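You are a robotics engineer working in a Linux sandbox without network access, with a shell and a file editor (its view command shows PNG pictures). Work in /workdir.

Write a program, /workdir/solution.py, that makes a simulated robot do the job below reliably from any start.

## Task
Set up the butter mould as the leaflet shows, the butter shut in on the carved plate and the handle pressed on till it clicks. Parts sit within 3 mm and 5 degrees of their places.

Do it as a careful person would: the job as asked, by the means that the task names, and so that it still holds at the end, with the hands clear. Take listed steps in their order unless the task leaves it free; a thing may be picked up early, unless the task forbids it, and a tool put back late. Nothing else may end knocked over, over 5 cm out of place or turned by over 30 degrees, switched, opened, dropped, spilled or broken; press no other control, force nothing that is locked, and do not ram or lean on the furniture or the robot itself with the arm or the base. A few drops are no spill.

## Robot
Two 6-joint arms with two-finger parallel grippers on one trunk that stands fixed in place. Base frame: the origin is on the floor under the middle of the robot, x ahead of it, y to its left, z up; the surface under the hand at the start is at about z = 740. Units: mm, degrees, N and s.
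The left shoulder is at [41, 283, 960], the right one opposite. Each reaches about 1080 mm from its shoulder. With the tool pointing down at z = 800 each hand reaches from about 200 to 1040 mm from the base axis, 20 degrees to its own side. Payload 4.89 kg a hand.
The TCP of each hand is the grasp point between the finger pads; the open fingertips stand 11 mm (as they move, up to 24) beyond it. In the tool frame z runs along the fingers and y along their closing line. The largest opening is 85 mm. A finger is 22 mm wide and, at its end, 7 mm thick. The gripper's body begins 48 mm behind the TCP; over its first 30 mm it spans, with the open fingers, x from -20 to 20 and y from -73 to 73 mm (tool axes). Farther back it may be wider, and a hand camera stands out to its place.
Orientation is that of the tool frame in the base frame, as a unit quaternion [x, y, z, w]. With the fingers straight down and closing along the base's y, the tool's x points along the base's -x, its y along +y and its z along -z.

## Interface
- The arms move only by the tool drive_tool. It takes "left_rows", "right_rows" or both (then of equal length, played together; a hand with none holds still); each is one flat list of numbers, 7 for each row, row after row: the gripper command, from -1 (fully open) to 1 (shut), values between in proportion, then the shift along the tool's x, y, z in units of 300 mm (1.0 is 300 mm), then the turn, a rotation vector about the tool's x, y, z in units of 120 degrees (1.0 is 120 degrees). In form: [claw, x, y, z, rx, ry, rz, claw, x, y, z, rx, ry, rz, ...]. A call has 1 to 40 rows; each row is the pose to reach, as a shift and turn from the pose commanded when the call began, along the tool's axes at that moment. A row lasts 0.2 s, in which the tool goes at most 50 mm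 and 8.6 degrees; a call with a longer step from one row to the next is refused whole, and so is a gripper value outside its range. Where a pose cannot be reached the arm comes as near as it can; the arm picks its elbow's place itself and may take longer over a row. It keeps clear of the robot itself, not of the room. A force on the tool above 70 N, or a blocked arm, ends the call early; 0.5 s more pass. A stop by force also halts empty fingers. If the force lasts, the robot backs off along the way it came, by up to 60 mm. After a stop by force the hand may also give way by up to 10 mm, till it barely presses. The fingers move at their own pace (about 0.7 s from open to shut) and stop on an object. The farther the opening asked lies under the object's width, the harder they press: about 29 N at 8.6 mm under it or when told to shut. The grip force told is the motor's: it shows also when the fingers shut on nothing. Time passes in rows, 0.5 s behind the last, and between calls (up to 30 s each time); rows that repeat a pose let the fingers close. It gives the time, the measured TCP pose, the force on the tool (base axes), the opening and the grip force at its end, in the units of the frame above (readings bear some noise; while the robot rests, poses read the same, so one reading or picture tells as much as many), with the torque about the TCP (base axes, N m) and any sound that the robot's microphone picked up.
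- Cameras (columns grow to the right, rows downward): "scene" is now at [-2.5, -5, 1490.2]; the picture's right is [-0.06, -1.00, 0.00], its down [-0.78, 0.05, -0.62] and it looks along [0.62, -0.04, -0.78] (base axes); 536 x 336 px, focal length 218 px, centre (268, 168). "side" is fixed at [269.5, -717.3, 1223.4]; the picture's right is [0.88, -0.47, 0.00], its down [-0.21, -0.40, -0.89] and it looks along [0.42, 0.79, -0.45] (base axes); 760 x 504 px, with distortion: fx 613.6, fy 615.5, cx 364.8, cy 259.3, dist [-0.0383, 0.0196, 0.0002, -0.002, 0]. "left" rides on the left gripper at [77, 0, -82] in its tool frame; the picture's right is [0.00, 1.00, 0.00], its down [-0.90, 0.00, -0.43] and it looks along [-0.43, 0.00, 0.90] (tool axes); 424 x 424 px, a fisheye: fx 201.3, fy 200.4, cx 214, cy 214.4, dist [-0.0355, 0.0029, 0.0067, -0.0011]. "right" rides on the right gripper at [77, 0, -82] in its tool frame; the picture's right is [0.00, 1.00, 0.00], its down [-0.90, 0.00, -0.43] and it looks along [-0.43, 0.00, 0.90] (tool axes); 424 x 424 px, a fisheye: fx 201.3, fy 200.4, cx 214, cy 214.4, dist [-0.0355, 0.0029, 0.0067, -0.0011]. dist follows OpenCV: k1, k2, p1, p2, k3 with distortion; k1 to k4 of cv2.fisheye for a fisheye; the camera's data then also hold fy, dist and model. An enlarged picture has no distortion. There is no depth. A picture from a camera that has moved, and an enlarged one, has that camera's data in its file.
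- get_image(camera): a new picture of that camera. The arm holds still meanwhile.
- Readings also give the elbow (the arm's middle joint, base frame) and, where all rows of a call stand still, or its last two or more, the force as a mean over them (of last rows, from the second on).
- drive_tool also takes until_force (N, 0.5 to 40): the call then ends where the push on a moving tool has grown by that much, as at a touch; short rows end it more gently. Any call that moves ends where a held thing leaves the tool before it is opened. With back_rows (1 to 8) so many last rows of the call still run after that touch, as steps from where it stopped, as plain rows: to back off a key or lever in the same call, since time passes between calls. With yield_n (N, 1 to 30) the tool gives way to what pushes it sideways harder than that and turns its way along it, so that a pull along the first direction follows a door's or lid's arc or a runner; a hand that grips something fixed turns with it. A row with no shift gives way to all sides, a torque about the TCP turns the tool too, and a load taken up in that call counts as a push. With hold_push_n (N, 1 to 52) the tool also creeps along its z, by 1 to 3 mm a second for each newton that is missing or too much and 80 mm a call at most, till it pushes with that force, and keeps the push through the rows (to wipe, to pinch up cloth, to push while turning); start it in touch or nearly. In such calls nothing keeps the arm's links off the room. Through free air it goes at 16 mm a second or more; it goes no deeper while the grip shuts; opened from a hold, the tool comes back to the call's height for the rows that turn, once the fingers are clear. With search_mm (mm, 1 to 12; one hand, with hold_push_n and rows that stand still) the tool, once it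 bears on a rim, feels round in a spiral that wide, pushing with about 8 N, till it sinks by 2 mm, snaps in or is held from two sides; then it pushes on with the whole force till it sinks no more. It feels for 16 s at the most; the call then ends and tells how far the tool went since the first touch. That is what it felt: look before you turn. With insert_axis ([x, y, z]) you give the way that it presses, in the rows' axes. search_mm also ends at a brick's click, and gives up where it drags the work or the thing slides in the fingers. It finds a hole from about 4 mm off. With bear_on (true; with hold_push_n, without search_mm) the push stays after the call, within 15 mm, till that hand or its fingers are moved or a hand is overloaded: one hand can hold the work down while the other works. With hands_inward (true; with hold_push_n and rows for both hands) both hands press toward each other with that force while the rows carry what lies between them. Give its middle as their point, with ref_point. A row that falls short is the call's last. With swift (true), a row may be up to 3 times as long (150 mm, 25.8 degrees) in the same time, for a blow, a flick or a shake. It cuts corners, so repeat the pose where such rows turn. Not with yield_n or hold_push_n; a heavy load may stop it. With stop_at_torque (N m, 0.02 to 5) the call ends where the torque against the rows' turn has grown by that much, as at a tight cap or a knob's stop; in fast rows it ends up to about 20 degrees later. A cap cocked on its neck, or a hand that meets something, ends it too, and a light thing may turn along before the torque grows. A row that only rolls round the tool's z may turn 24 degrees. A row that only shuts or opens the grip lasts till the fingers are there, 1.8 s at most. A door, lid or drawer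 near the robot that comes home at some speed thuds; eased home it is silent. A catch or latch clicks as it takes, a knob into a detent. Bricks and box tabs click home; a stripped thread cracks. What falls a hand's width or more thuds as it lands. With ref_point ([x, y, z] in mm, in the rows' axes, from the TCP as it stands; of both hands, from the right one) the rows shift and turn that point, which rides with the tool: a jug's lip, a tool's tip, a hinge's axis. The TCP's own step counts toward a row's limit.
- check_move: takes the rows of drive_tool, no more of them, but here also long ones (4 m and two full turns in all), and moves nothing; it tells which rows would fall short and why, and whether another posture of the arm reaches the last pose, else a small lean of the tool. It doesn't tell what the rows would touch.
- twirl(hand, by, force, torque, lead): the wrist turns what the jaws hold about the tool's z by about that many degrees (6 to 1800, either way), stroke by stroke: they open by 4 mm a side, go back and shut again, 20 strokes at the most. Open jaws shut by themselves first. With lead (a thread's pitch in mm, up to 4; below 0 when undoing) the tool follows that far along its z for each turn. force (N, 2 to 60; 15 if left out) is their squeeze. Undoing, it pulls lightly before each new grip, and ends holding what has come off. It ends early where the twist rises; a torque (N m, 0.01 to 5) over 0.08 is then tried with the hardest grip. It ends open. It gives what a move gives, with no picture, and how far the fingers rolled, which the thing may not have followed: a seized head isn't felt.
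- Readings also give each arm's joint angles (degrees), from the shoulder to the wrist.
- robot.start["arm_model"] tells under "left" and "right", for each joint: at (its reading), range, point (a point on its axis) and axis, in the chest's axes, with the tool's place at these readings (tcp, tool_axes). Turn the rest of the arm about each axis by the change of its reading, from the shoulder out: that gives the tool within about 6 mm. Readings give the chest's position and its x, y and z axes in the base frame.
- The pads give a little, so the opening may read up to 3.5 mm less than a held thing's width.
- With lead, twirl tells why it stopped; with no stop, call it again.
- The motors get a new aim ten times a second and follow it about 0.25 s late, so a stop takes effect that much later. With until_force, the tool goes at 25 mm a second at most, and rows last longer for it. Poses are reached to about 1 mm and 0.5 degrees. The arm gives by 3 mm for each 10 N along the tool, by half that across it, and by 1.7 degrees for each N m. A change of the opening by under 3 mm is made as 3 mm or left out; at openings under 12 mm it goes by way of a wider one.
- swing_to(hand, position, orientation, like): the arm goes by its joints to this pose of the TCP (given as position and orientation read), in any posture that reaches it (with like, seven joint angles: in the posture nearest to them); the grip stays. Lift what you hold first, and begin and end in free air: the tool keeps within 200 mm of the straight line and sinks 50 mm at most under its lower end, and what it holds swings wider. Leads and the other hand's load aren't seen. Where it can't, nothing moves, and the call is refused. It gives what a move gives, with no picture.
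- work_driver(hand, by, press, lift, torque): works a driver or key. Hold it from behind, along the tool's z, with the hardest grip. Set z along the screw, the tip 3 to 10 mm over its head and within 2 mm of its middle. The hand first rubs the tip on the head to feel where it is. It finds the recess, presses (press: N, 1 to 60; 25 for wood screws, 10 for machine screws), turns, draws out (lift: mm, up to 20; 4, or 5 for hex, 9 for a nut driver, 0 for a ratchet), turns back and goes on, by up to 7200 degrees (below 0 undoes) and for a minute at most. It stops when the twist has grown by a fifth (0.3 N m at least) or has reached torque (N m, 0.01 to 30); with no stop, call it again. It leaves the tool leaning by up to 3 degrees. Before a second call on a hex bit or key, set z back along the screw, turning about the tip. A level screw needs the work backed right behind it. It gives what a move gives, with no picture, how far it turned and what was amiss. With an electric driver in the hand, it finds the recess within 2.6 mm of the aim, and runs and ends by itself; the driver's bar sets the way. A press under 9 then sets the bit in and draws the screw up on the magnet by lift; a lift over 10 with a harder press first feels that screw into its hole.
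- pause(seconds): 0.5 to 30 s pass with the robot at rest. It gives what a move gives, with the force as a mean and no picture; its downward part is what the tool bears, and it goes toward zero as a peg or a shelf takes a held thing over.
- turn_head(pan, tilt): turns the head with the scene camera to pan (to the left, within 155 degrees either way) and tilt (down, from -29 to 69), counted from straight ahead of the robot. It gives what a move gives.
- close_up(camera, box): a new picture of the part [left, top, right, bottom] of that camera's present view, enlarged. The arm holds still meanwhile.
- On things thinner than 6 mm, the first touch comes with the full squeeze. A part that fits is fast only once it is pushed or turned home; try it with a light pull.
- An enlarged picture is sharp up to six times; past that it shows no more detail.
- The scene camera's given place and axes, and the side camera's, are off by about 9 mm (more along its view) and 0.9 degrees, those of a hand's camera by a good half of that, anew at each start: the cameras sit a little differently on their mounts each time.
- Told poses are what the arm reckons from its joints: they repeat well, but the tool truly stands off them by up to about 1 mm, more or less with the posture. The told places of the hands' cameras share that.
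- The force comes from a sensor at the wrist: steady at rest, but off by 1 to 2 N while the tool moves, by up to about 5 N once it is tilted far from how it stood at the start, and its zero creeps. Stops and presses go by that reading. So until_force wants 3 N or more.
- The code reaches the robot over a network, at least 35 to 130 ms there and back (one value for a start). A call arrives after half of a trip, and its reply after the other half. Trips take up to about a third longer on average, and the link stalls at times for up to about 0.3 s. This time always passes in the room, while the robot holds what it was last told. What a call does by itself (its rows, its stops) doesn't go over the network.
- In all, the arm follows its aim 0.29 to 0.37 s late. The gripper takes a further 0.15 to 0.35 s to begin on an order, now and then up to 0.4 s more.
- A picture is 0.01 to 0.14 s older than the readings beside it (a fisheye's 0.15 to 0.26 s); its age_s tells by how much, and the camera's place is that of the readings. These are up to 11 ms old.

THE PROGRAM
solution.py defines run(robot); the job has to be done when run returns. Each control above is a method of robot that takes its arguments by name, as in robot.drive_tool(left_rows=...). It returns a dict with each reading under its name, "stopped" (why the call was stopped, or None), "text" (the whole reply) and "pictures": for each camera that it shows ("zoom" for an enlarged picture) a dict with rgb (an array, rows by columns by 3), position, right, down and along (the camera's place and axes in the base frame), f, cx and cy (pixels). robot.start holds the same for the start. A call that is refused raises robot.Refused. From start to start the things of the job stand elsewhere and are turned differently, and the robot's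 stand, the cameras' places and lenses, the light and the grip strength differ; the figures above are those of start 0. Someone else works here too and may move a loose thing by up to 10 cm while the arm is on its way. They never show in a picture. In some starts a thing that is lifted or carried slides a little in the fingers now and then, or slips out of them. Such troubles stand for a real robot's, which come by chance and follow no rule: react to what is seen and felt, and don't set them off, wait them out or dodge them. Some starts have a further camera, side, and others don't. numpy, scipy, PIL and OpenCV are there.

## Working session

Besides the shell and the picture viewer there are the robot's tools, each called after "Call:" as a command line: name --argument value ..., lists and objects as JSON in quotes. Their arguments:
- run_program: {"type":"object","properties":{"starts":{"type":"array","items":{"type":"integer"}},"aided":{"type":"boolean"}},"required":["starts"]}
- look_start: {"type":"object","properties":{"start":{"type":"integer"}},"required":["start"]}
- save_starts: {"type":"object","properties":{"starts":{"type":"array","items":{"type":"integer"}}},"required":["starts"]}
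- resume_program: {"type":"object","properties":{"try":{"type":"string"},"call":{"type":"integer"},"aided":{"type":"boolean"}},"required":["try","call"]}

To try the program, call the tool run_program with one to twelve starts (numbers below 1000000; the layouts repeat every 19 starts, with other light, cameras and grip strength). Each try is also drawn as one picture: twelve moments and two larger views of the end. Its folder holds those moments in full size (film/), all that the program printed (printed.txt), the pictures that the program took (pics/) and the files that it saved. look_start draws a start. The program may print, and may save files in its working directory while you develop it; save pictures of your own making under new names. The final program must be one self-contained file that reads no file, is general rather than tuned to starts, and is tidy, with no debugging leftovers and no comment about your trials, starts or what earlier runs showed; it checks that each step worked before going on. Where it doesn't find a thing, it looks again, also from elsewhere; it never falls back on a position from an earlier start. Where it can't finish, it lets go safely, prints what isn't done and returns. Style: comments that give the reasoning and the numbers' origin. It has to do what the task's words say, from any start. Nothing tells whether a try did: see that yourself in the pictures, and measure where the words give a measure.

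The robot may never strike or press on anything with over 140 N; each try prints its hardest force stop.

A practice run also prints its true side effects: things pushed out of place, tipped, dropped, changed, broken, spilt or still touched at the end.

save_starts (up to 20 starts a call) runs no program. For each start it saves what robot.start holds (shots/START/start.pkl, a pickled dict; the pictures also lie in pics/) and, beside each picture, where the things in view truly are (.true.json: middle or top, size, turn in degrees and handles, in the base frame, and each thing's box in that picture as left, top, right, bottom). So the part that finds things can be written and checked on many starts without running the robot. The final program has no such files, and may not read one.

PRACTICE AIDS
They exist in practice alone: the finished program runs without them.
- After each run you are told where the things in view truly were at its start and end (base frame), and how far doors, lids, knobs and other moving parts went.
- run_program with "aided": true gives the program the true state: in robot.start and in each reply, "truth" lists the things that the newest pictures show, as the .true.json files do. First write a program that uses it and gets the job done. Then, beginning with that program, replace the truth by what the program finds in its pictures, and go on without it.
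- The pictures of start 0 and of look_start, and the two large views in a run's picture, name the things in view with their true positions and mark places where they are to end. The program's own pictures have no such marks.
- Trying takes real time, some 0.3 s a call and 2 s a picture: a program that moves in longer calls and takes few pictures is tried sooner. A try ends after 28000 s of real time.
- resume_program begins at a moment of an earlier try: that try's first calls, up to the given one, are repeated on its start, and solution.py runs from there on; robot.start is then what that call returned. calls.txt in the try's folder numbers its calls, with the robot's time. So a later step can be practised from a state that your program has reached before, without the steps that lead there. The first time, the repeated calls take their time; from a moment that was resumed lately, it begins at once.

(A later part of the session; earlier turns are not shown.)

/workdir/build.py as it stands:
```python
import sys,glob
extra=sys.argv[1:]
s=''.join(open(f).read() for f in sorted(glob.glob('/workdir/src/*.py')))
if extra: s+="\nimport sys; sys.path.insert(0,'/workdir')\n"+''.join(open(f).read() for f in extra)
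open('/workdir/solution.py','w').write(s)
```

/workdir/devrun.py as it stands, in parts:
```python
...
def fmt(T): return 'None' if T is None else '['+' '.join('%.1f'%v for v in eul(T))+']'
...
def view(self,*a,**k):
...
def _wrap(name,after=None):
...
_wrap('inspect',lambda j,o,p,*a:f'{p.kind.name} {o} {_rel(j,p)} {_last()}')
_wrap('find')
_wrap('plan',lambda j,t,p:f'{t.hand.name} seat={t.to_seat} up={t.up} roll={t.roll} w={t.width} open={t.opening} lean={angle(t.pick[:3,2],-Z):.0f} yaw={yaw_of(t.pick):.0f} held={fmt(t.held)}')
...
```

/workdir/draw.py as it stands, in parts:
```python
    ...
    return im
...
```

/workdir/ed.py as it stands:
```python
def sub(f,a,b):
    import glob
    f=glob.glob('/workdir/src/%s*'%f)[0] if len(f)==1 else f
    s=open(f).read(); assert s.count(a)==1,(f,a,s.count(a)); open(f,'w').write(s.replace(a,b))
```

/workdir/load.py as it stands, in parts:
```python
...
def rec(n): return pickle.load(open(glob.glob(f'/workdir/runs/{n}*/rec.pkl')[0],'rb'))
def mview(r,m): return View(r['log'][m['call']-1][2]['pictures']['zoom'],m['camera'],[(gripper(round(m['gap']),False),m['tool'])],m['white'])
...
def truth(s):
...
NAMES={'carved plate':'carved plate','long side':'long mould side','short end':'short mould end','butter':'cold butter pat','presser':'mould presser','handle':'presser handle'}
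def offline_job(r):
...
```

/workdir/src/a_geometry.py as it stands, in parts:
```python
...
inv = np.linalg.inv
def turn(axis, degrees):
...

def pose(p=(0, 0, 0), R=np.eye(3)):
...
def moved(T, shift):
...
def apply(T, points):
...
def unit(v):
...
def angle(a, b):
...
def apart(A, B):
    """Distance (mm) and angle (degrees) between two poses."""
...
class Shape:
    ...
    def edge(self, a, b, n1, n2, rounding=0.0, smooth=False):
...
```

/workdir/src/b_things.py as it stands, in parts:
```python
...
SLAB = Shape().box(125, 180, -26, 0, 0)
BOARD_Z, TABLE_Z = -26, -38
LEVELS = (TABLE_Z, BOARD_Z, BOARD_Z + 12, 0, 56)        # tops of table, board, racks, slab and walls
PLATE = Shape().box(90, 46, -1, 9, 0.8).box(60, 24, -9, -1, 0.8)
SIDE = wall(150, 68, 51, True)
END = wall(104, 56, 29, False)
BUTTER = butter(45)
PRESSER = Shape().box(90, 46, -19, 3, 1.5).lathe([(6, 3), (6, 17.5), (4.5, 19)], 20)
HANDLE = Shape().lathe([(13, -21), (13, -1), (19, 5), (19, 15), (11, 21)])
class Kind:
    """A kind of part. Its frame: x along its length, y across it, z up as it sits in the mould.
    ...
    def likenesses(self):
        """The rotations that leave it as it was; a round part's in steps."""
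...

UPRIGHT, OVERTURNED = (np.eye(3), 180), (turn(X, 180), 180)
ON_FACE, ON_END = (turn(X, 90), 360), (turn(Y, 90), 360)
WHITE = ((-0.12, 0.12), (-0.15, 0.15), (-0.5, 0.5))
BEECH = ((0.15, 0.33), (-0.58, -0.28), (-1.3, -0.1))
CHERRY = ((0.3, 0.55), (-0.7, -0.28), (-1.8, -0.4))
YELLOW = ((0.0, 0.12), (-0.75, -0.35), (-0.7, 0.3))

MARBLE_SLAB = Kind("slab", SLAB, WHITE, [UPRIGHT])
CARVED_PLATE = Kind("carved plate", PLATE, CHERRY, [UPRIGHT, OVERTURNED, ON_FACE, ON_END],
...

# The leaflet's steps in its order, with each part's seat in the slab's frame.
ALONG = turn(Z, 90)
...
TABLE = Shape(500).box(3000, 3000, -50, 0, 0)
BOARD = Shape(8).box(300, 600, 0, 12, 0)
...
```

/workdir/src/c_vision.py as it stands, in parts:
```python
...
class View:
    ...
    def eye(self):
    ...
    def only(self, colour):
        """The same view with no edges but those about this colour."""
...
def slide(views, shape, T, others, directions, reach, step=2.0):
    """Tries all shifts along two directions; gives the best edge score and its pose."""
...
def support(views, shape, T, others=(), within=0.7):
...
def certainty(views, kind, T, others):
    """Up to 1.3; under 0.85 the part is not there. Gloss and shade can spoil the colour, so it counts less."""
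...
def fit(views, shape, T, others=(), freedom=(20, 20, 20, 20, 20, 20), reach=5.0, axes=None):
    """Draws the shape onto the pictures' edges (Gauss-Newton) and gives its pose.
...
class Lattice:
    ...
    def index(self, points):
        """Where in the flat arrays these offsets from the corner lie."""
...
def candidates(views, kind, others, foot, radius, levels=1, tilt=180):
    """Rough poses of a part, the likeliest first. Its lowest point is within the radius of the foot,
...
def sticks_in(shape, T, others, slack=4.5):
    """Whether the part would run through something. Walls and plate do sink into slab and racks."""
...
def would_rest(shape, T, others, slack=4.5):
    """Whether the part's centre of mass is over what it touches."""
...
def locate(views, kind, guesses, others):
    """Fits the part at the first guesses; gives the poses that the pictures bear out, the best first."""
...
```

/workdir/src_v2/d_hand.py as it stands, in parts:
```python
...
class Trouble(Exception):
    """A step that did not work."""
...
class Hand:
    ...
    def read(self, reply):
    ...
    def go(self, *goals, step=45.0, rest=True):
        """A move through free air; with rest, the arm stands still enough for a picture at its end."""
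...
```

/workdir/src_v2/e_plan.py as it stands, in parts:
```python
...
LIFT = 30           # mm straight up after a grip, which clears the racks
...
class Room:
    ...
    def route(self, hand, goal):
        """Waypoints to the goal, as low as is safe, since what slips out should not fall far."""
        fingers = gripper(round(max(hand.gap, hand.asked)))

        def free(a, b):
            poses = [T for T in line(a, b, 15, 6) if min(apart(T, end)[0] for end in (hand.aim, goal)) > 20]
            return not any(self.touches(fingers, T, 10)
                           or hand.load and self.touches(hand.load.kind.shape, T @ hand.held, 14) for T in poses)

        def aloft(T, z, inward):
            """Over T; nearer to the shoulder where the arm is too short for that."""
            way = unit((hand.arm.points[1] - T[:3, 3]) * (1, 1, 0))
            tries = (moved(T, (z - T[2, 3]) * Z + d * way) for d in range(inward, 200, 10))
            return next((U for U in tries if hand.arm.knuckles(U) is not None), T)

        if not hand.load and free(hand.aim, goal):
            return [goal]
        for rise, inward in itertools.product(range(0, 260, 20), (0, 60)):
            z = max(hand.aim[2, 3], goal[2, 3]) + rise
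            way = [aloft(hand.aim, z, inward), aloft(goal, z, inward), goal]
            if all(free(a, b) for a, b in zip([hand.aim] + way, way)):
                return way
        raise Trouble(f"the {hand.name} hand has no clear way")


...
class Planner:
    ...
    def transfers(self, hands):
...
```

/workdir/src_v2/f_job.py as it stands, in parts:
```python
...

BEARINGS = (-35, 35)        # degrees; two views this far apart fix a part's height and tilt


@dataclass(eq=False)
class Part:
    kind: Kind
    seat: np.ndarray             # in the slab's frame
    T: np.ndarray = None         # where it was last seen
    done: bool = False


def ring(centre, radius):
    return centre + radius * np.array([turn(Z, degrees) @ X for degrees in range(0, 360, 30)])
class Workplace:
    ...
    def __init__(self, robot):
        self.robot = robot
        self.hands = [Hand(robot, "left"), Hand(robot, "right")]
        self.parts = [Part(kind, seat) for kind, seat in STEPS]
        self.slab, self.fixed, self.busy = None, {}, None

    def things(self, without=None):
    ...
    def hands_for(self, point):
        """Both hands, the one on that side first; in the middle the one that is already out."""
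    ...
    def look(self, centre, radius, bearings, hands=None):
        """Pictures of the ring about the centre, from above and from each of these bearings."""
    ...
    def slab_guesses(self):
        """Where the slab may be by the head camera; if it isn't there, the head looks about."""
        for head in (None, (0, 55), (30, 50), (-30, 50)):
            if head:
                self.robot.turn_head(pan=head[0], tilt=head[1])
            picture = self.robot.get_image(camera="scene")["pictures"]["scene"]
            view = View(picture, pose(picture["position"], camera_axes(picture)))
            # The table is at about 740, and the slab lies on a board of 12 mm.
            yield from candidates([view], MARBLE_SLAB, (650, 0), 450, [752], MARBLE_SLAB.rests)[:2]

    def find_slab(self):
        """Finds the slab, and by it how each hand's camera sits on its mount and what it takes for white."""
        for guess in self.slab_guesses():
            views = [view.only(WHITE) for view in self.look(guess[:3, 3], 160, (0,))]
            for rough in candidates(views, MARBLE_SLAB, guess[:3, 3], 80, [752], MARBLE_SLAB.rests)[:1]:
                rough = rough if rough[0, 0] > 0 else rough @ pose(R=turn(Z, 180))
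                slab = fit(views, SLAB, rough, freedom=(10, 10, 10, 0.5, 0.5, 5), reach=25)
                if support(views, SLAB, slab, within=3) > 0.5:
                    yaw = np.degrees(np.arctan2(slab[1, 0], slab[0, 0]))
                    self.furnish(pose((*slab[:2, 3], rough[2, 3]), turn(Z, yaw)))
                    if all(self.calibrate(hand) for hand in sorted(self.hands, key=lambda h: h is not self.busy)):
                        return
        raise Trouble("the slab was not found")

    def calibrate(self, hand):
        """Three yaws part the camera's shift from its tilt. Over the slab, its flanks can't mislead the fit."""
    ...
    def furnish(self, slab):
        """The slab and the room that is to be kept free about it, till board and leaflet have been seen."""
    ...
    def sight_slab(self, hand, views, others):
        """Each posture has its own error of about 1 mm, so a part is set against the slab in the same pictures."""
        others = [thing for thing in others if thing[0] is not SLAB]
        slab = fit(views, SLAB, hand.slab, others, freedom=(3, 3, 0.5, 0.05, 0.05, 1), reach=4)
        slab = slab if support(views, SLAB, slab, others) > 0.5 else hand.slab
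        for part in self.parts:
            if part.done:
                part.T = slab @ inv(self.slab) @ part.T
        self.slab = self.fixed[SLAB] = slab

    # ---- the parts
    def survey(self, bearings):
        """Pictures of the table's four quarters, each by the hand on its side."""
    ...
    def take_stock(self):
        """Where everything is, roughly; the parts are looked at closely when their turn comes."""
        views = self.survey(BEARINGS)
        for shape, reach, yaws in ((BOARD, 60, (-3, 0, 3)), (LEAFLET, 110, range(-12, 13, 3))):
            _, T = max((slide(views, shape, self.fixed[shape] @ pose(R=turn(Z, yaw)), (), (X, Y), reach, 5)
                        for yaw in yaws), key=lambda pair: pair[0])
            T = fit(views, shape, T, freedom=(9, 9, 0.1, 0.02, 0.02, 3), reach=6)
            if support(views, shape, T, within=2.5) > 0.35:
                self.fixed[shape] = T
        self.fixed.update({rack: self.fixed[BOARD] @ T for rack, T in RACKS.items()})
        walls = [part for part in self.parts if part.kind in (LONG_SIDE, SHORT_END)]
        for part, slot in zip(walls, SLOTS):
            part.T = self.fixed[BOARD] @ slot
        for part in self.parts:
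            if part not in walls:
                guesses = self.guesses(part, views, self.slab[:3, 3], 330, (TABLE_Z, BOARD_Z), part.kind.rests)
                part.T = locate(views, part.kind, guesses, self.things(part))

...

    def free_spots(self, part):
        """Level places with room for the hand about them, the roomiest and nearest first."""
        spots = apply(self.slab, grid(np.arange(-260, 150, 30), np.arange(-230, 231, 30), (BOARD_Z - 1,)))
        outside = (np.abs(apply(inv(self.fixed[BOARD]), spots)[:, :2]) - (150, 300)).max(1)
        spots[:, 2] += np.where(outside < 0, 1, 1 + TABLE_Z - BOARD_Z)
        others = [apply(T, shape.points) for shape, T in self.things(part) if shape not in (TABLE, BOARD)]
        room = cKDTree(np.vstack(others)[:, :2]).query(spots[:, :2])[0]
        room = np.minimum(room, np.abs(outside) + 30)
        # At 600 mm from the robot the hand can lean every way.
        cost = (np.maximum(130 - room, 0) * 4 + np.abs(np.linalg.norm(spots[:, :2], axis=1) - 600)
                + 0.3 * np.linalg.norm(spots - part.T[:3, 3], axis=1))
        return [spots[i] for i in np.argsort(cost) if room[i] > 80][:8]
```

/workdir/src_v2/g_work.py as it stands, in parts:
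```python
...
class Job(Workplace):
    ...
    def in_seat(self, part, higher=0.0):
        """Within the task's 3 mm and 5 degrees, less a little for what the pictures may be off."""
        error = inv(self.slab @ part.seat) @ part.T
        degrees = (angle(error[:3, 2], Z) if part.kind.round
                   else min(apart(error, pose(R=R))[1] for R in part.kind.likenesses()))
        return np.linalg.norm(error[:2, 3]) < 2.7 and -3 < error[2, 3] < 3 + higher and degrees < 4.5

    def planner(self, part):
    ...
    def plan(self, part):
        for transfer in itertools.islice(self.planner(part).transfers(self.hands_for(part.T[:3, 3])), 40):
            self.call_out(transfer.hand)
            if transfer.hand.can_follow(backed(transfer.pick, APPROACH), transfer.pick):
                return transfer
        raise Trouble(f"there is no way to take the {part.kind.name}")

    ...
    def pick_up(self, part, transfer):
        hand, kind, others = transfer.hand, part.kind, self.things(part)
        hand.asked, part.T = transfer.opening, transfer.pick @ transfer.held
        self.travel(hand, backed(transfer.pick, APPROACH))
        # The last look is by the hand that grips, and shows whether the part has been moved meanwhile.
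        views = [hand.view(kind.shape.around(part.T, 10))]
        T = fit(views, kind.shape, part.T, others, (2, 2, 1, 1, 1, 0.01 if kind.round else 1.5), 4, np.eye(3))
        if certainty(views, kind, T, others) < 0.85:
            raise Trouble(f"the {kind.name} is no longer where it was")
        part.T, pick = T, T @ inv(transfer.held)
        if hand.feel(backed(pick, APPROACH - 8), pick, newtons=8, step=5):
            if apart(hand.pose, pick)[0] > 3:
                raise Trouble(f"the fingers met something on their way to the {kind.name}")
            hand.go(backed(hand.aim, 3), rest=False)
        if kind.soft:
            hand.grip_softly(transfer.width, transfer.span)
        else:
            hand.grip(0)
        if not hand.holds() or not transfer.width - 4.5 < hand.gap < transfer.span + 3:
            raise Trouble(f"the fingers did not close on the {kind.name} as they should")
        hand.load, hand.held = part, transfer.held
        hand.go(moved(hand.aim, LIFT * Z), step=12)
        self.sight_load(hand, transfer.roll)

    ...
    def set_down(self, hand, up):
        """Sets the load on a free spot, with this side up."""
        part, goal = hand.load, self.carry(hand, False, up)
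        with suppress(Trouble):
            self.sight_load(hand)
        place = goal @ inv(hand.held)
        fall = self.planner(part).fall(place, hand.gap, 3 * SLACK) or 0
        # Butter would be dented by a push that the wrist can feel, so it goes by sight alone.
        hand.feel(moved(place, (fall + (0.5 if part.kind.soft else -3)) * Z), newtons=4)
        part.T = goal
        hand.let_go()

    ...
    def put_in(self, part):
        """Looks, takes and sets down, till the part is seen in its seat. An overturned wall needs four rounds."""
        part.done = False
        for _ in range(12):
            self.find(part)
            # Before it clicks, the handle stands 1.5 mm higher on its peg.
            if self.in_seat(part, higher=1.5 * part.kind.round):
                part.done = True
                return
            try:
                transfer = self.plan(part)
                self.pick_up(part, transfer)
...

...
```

```bash
cd /workdir && python3 - <<'E'
from ed import sub
sub('f','''BEARINGS = (-35, 35)        # degrees; two views this far apart fix a part's height and tilt
''','''BEARINGS = (-35, 35)        # degrees; two views this far apart fix a part's height and tilt
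ALL_ROUND = (-75, 0, 75)    # for a part that may lie any way up, and half hidden
LEVELS = 9                  # from the table up to the top of the presser
''')
sub('f','''    T: np.ndarray = None         # where it was last seen
    done: bool = False
''','''    T: np.ndarray = None         # where it was last seen
    home: np.ndarray = None      # where it was last taken from
    missed: tuple = ()           # the tool's poses at picks that failed
    done: bool = False
''')
sub('f','''            yield from candidates([view], MARBLE_SLAB, (650, 0), 450, [752], MARBLE_SLAB.rests)[:2]
''','''            yield next(candidates([view], MARBLE_SLAB, (), np.array([650, 0, 752]), 450, tilt=0))
''')
sub('f','''            views = [view.only(WHITE) for view in self.look(guess[:3, 3], 160, (0,))]
            for rough in candidates(views, MARBLE_SLAB, guess[:3, 3], 80, [752], MARBLE_SLAB.rests)[:1]:
                rough = rough if rough[0, 0] > 0 else rough @ pose(R=turn(Z, 180))
                slab = fit(views, SLAB, rough, freedom=(10, 10, 10, 0.5, 0.5, 5), reach=25)
                if support(views, SLAB, slab, within=3) > 0.5:
                    yaw = np.degrees(np.arctan2(slab[1, 0], slab[0, 0]))
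                    self.furnish(pose((*slab[:2, 3], rough[2, 3]), turn(Z, yaw)))
                    if all(self.calibrate(hand) for hand in sorted(self.hands, key=lambda h: h is not self.busy)):
                        return
        raise Trouble("the slab was not found")
''','''            slab = self.spot_slab(guess)
            if slab is not None:
                self.furnish(slab)
                if all(self.calibrate(hand) for hand in sorted(self.hands, key=lambda h: h is not self.busy)):
                    return
        raise Trouble("the slab was not found")

    def spot_slab(self, guess):
        """The slab's rough pose by its white, if it is within 110 mm of the guess."""
        views = [view.only(WHITE) for view in self.look(guess[:3, 3], 160, (0,))]
        if not views:
            return None
        rough = next(candidates(views, MARBLE_SLAB, (), apply(guess, (0, 0, BOARD_Z)), 110, tilt=0))
        slab = fit(views, SLAB, rough, freedom=(10, 10, 10, 0.5, 0.5, 5), reach=25)
        if support(views, SLAB, slab, within=3) < 0.5:
            return None
        yaw = np.degrees(np.arctan(slab[1, 0] / slab[0, 0]))
        return pose((*slab[:2, 3], guess[2, 3]), turn(Z, yaw))
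''')
sub('f','''        slab = slab if support(views, SLAB, slab, others) > 0.5 else hand.slab
        for part in self.parts:
            if part.done:
                part.T = slab @ inv(self.slab) @ part.T
        self.slab = self.fixed[SLAB] = slab
''','''        self.slab_seen = support(views, SLAB, slab, others) > 0.4
        if not self.slab_seen:
            raise Trouble("the slab is not where it was")
        self.shift_slab(slab)

    def shift_slab(self, slab):
        for part in self.parts:
            if part.done:
                part.T = slab @ inv(self.slab) @ part.T
        self.slab = self.fixed[SLAB] = slab

    def follow_slab(self):
        """Finds the slab again after it has been moved. Walls on it may hide much of its white."""
        views = self.look(self.slab[:3, 3], 190, ALL_ROUND)
        others = [thing for thing in self.things() if thing[0] in (TABLE, BOARD)]
        rough = next(candidates(views, MARBLE_SLAB, (), apply(self.slab, (0, 0, BOARD_Z)), 130, tilt=0))
        rough = rough if rough[:3, 0] @ self.slab[:3, 0] > 0 else rough @ pose(R=turn(Z, 180))
        slab = fit(views, SLAB, rough, others, freedom=(9, 9, 0.5, 0.05, 0.05, 5), reach=6)
        if support(views, SLAB, slab, others) > 0.4:
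            shift = slab @ inv(self.busy.slab)
            for hand in self.hands:
                hand.slab = shift @ hand.slab
            self.shift_slab(slab)
''')
sub('f','''        self.slab, self.fixed, self.busy = None, {}, None
''','''        self.slab, self.slab_seen, self.fixed, self.busy = None, True, {}, None
''')
s=open('src/f_job.py').read()
a=s.index("                guesses = self.guesses(part, views, self.slab[:3, 3], 330, (TABLE_Z"); b=s.index("    def free_spots")
s=s[:a]+'''                # Astride the board's edge a part tilts by up to 30 degrees. Any other way up is left to find().
                others, foot = self.things(part), apply(self.slab, (0, 0, TABLE_Z))
                guesses = candidates(views, part.kind, others, foot, 330, levels=2, tilt=35)
                part.T = next(iter(locate(views, part.kind, guesses, others)), None)

    def search(self, part, views, centre, radius, known):
        """The poses in which the part may be within the radius, the likeliest first. The known ones are tried too."""
        if not views:
            return []
        others, foot = self.things(part), np.r_[centre[:2], self.slab[2, 3] + TABLE_Z]
        guesses = itertools.chain(known, candidates(views, part.kind, others, foot, radius, LEVELS))
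        return locate(views, part.kind, guesses, others)

    def inspect(self, part, rough, bearings):
        """Looks closely at where the part should be; tells whether it is there."""
        kind, others = part.kind, self.things(part)
        part.T = rough
        views = self.look(rough[:3, 3], np.linalg.norm(kind.shape.points, axis=1).max(), bearings)
        part.T = None
        T = fit(views, kind.shape, slide(views, kind.shape, rough, others, (X, Y), 6)[1], others, reach=3)
        if certainty(views, kind, T, others) < 1.1 or sticks_in(kind.shape, T, others):
            T = next(iter(self.search(part, views, rough[:3, 3], 25, [rough, T])), None)
        if T is None or certainty(views, kind, T, others) < 0.85:
            return False
        if kind.round:
            # Its spin can't be seen; the grips count on a level y axis.
            y = unit(np.cross(Z + 1e-3 * X, T[:3, 2]))
            T = pose(T[:3, 3], np.c_[np.cross(y, T[:3, 2]), y, T[:3, 2]])
        part.T = T
        if np.linalg.norm((T - self.slab)[:2, 3]) < 70:
            self.sight_slab(self.busy, views, self.things())
        return True

    def find(self, part):
        """Looks at the part closely. If it is not where it was: around there, then over the whole table."""
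        last, shape = part.T, part.kind.shape
        if last is not None and would_rest(shape, last, self.things(part)) and self.inspect(part, last, BEARINGS):
            return
        part.T = None
        known = [T for T in (last, part.home, self.slab @ part.seat) if T is not None]
        for near in (True, False)[last is None:]:
            centre = np.r_[(last if near else self.slab)[:2, 3], self.slab[2, 3] + BOARD_Z]
            views = self.look(centre, 150, ALL_ROUND) if near else self.survey(ALL_ROUND)
            for rough in self.search(part, views, centre, 150 if near else 330, known)[:2]:
                if self.inspect(part, rough, ALL_ROUND):
                    return
        raise Trouble(f"the {part.kind.name} was not found")

'''+s[b:]
open('src/f_job.py','w').write(s)
sub('b','''LEVELS = (TABLE_Z, BOARD_Z, BOARD_Z + 12, 0, 56)        # tops of table, board, racks, slab and walls
''','')
sub('g','''        error = inv(self.slab @ part.seat) @ part.T
        degrees = (angle(error[:3, 2], Z) if part.kind.round
                   else min(apart(error, pose(R=R))[1] for R in part.kind.likenesses()))
        return np.linalg.norm(error[:2, 3]) < 2.7 and -3 < error[2, 3] < 3 + higher and degrees < 4.5
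''','''        seat = self.slab @ part.seat
        x, y, z = (part.T - seat)[:3, 3]
        return np.hypot(x, y) < 2.7 and -3 < z < 3 + higher and part.kind.degrees(part.T, seat) < 4.5
''')
sub('g','''        for transfer in itertools.islice(self.planner(part).transfers(self.hands_for(part.T[:3, 3])), 40):
            self.call_out''','''        transfers = (transfer for transfer in self.planner(part).transfers(self.hands_for(part.T[:3, 3]))
                     if all(sum(apart(transfer.pick, T)) > 15 for T in part.missed))
        for transfer in itertools.islice(transfers, 40):
            self.call_out''')
sub('g','''        part.T, pick = T, T @ inv(transfer.held)
        if hand.feel''','''        part.T, part.home, pick = T, T, T @ inv(transfer.held)
        part.missed += (transfer.pick,)
        if hand.feel''')
sub('g','''        hand.load, hand.held = part, transfer.held
        hand.go(moved(hand.aim, LIFT * Z), step=12)''','''        hand.load, hand.held, part.missed = part, transfer.held, ()
        hand.go(moved(hand.aim, LIFT * Z), step=12)''')
sub('g','''            self.find(part)
            # Before it clicks, the handle stands 1.5 mm higher on its peg.
            if self.in_seat(part, higher=1.5 * part.kind.round):
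                part.done = True
                return
            try:
                transfer = self.plan(part)''','''            try:
                if not self.slab_seen:
                    self.follow_slab()
                if not self.find(part):
                    break
                # Before it clicks, the handle stands 1.5 mm higher on its peg.
                if self.in_seat(part, higher=1.5 * part.kind.round):
                    part.done = True
                    return
                transfer = self.plan(part)''')
sub('f','''BEARINGS):
            return
        part.T = None''','''BEARINGS):
            return True
        part.T = None''')
sub('f','''ALL_ROUND):
                    return
        raise Trouble(f"the {part.kind.name} was not found")
''','''ALL_ROUND):
                    return True
        print(f"The {part.kind.name} was not found.")
        return False
''')
sub('e','''        for rise, inward in itertools.product(range(0, 260, 20), (0, 60)):
            z = max(hand.aim[2, 3], goal[2, 3]) + rise
            way = [aloft(hand.aim, z, inward), aloft(goal, z, inward), goal]
            if all(free(a, b) for a, b in zip([hand.aim] + way, way)):
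                return way
''','''        # If the hand is closer to something than the margins allow, straight up is still the best way out.
        for first, rise, inward in itertools.product((0, 1), range(0, 260, 20), (0, 60)):
            z = max(hand.aim[2, 3], goal[2, 3]) + rise
            way = [hand.aim, aloft(hand.aim, z, inward), aloft(goal, z, inward), goal]
            if all(free(a, b) for a, b in zip(way[first:], way[first + 1:])):
                return way[1:]
''')
sub('devrun.py',"_wrap('find')","_wrap('find'); _wrap('search',lambda j,o,p,*a:p.kind.name+' '.join(fmt(T) for T in o[:3])); _wrap('follow_slab',lambda j,o:fmt(j.slab))")
E
grep -n "rests" src/*.py; cat t13.py | head -30; grep -h sight_slab runs/02[45]*/printed.txt | grep -o "'sup': [0-9.]*" | sort | uniq -c | head -8
```

```text
src/b_things.py:50:    rests: the ways it can lie on a flat top, as (rotation, yaw after which it looks the same).
src/b_things.py:54:    def __init__(self, name, shape, colour, rests, grips=(), entry=0, fall=0):
src/b_things.py:55:        self.name, self.shape, self.colour, self.rests = name, shape, colour, rests
src/e_plan.py:105:    return max(((rest @ R)[2] for rest, _ in kind.rests for R in kind.likenesses()), key=lambda side: side @ up)
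# replay sight_load offline:  t13.py run call...
exec(open('load.py').read())
r=rec(sys.argv[1]); ims=[]
class H: pass
for m in r['marks']:
    if m.get('call') in map(int,sys.argv[2:]):
        j=offline_job(r); j.fixed.update({rack: j.fixed[BOARD] @ T for rack, T in RACKS.items()})
        for p,T in zip(j.parts,m['parts']): p.T=T
        h=H(); h.pose=m['tool']; h.held=m['held']; v=mview(r,m); h.view=lambda *a:v
        h.load=min((p for p in j.parts if p.T is not None),key=lambda p:apart(p.T,h.pose@h.held)[0])
        for d in ((0,0,0,0),(6,0,5,0),(-8,0,-4,10),(3,0,9,-15)):
            h.held=pose(d[:3],turn(Y,d[3]))@m['held']
            try: j.sight_load(h); print(m['call'],d,eul(h.held),evidence([v],h.load.kind.shape,h.load.T,j.things(h.load)))
            except Trouble as e: print(e)
        ims.append(overlay(v,[(h.load.kind.shape,h.load.T,j.things(h.load))]))
sheet(ims)
      1 'sup': 0.88
      2 'sup': 0.94
      1 'sup': 0.97
      6 'sup': 0.98
      5 'sup': 0.99
     86 'sup': 1.0
```

```bash
cd /workdir && python3 - <<'E'
from ed import sub
sub('b','''    rests: the ways it can lie on a flat top, as (rotation, yaw after which it looks the same).
''','''    rests: for each way that it can lie on a flat top, the direction in its frame that then points up.
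''')
sub('b','''UPRIGHT, OVERTURNED = (np.eye(3), 180), (turn(X, 180), 180)
ON_FACE, ON_END = (turn(X, 90), 360), (turn(Y, 90), 360)
WHITE''','''WHITE''')
s=open('src/b_things.py').read()
a=s.index('MARBLE_SLAB = Kind'); b=s.index("# The leaflet's steps")
s=s[:a]+'''MARBLE_SLAB = Kind("slab", SLAB, WHITE, [Z])
CARVED_PLATE = Kind("carved plate", PLATE, CHERRY, [Z, -Z, X, Y], [("y", 46, 0), ("z", 10, 4), ("z", 18, 0)], entry=8)
LONG_SIDE = Kind("long side", SIDE, BEECH, [Z, -Z, X, Y], [("y", 10, 0), ("z", 68, 0)], entry=12)
SHORT_END = Kind("short end", END, CHERRY, [Z, -Z, X, Y], [("y", 10, 0), ("z", 56, 0)], entry=56)
# The fingers don't fit between the walls, so butter and presser slide the last bit down between them.
BUTTER_PAT = Kind("butter", BUTTER, YELLOW, [Z, X, Y], [("y", 45, 0), ("z", 34, 0)], entry=46, fall=29)
# Overturned, the presser leans on its peg and a long or a short edge.
MOULD_PRESSER = Kind("presser", PRESSER, BEECH, [Z, X, Y, turn(X, 139)[2], turn(Y, 158)[2]],
                     [("y", 46, 0), ("z", 22, -8)], entry=12, fall=4)
# On its side the handle lies on the rims of its foot and its head, 14 degrees off the level.
PRESSER_HANDLE = Kind("handle", HANDLE, CHERRY, [Z, -Z, turn(Y, 76)[2]], [("y", 38, 0), ("y", 26, 0)], entry=16)

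'''+s[b:]
open('src/b_things.py','w').write(s)
sub('e','max(((rest @ R)[2] for rest, _ in kind.rests for R','max((rest @ R for rest in kind.rests for R')
sub('g','''        self.sight_slab(self.busy, views, self.things())
        astray = []''','''        with suppress(Trouble):
            self.sight_slab(self.busy, views, self.things())
        astray = []''')
E
cat > t17.py <<'E'
# take_stock offline on recorded surveys
exec(open('load.py').read())
for n in sys.argv[1:]:
    r=rec(n); s=int(n.split('start')[1]); j=offline_job(r)
    vs=[mview(r,m) for m in r['marks'] if m['tag'].endswith('take_stock') and 'call' in m]
    j.survey=lambda b:vs; t=time.process_time(); j.take_stock(); tr=truth(s)
    print(n,len(vs),'%.0f s'%(time.process_time()-t),[(p.kind.name,None if p.T is None else (round(float(np.linalg.norm(p.T[:3,3]-tr[NAMES[p.kind.name]]['centre'])),1),round(angle(p.T[:3,2],Z)-tr[NAMES[p.kind.name]]['tilt']))) for p in j.parts if p.kind not in(LONG_SIDE,SHORT_END)],flush=True)
E
export OMP_NUM_THREADS=1; (python3 t17.py 025_start1 025_start2 025_start6 026_start3 > /tmp/a.txt 2>&1 & python3 t17.py 026_start7 026_start10 026_start12 026_start15 >/tmp/b.txt 2>&1; wait); cat /tmp/a.txt /tmp/b.txt
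```

```text
025_start1 8 46 s [('carved plate', (1.7, -1)), ('butter', (1.0, 0)), ('presser', (0.6, 1)), ('handle', (0.7, 1))]
025_start2 8 42 s [('carved plate', (0.6, 1)), ('butter', (1.1, 1)), ('presser', (1.1, 1)), ('handle', (0.6, 4))]
025_start6 8 41 s [('carved plate', (0.5, 1)), ('butter', (0.6, 1)), ('presser', (1.3, 0)), ('handle', (0.6, 1))]
026_start3 8 41 s [('carved plate', (0.8, 0)), ('butter', (1.2, 3)), ('presser', (1.3, 2)), ('handle', (1.1, 1))]
026_start7 8 45 s [('carved plate', (0.1, 1)), ('butter', (0.5, 2)), ('presser', (0.7, 1)), ('handle', (1.4, 0))]
026_start10 8 41 s [('carved plate', (0.7, 1)), ('butter', (0.8, 0)), ('presser', (1.0, 0)), ('handle', (0.3, 1))]
026_start12 8 40 s [('carved plate', (1.8, 1)), ('butter', (2.3, 2)), ('presser', (2.0, 0)), ('handle', (0.7, 3))]
026_start15 8 39 s [('carved plate', (0.5, 0)), ('butter', (0.4, 1)), ('presser', (0.8, 0)), ('handle', (0.9, 2))]
```

```bash
cd /workdir && rm -rf src_v3 && cp -r src src_v3 && python3 build.py devrun.py && python3 -c "import solution"
```

```text
(no output)
```

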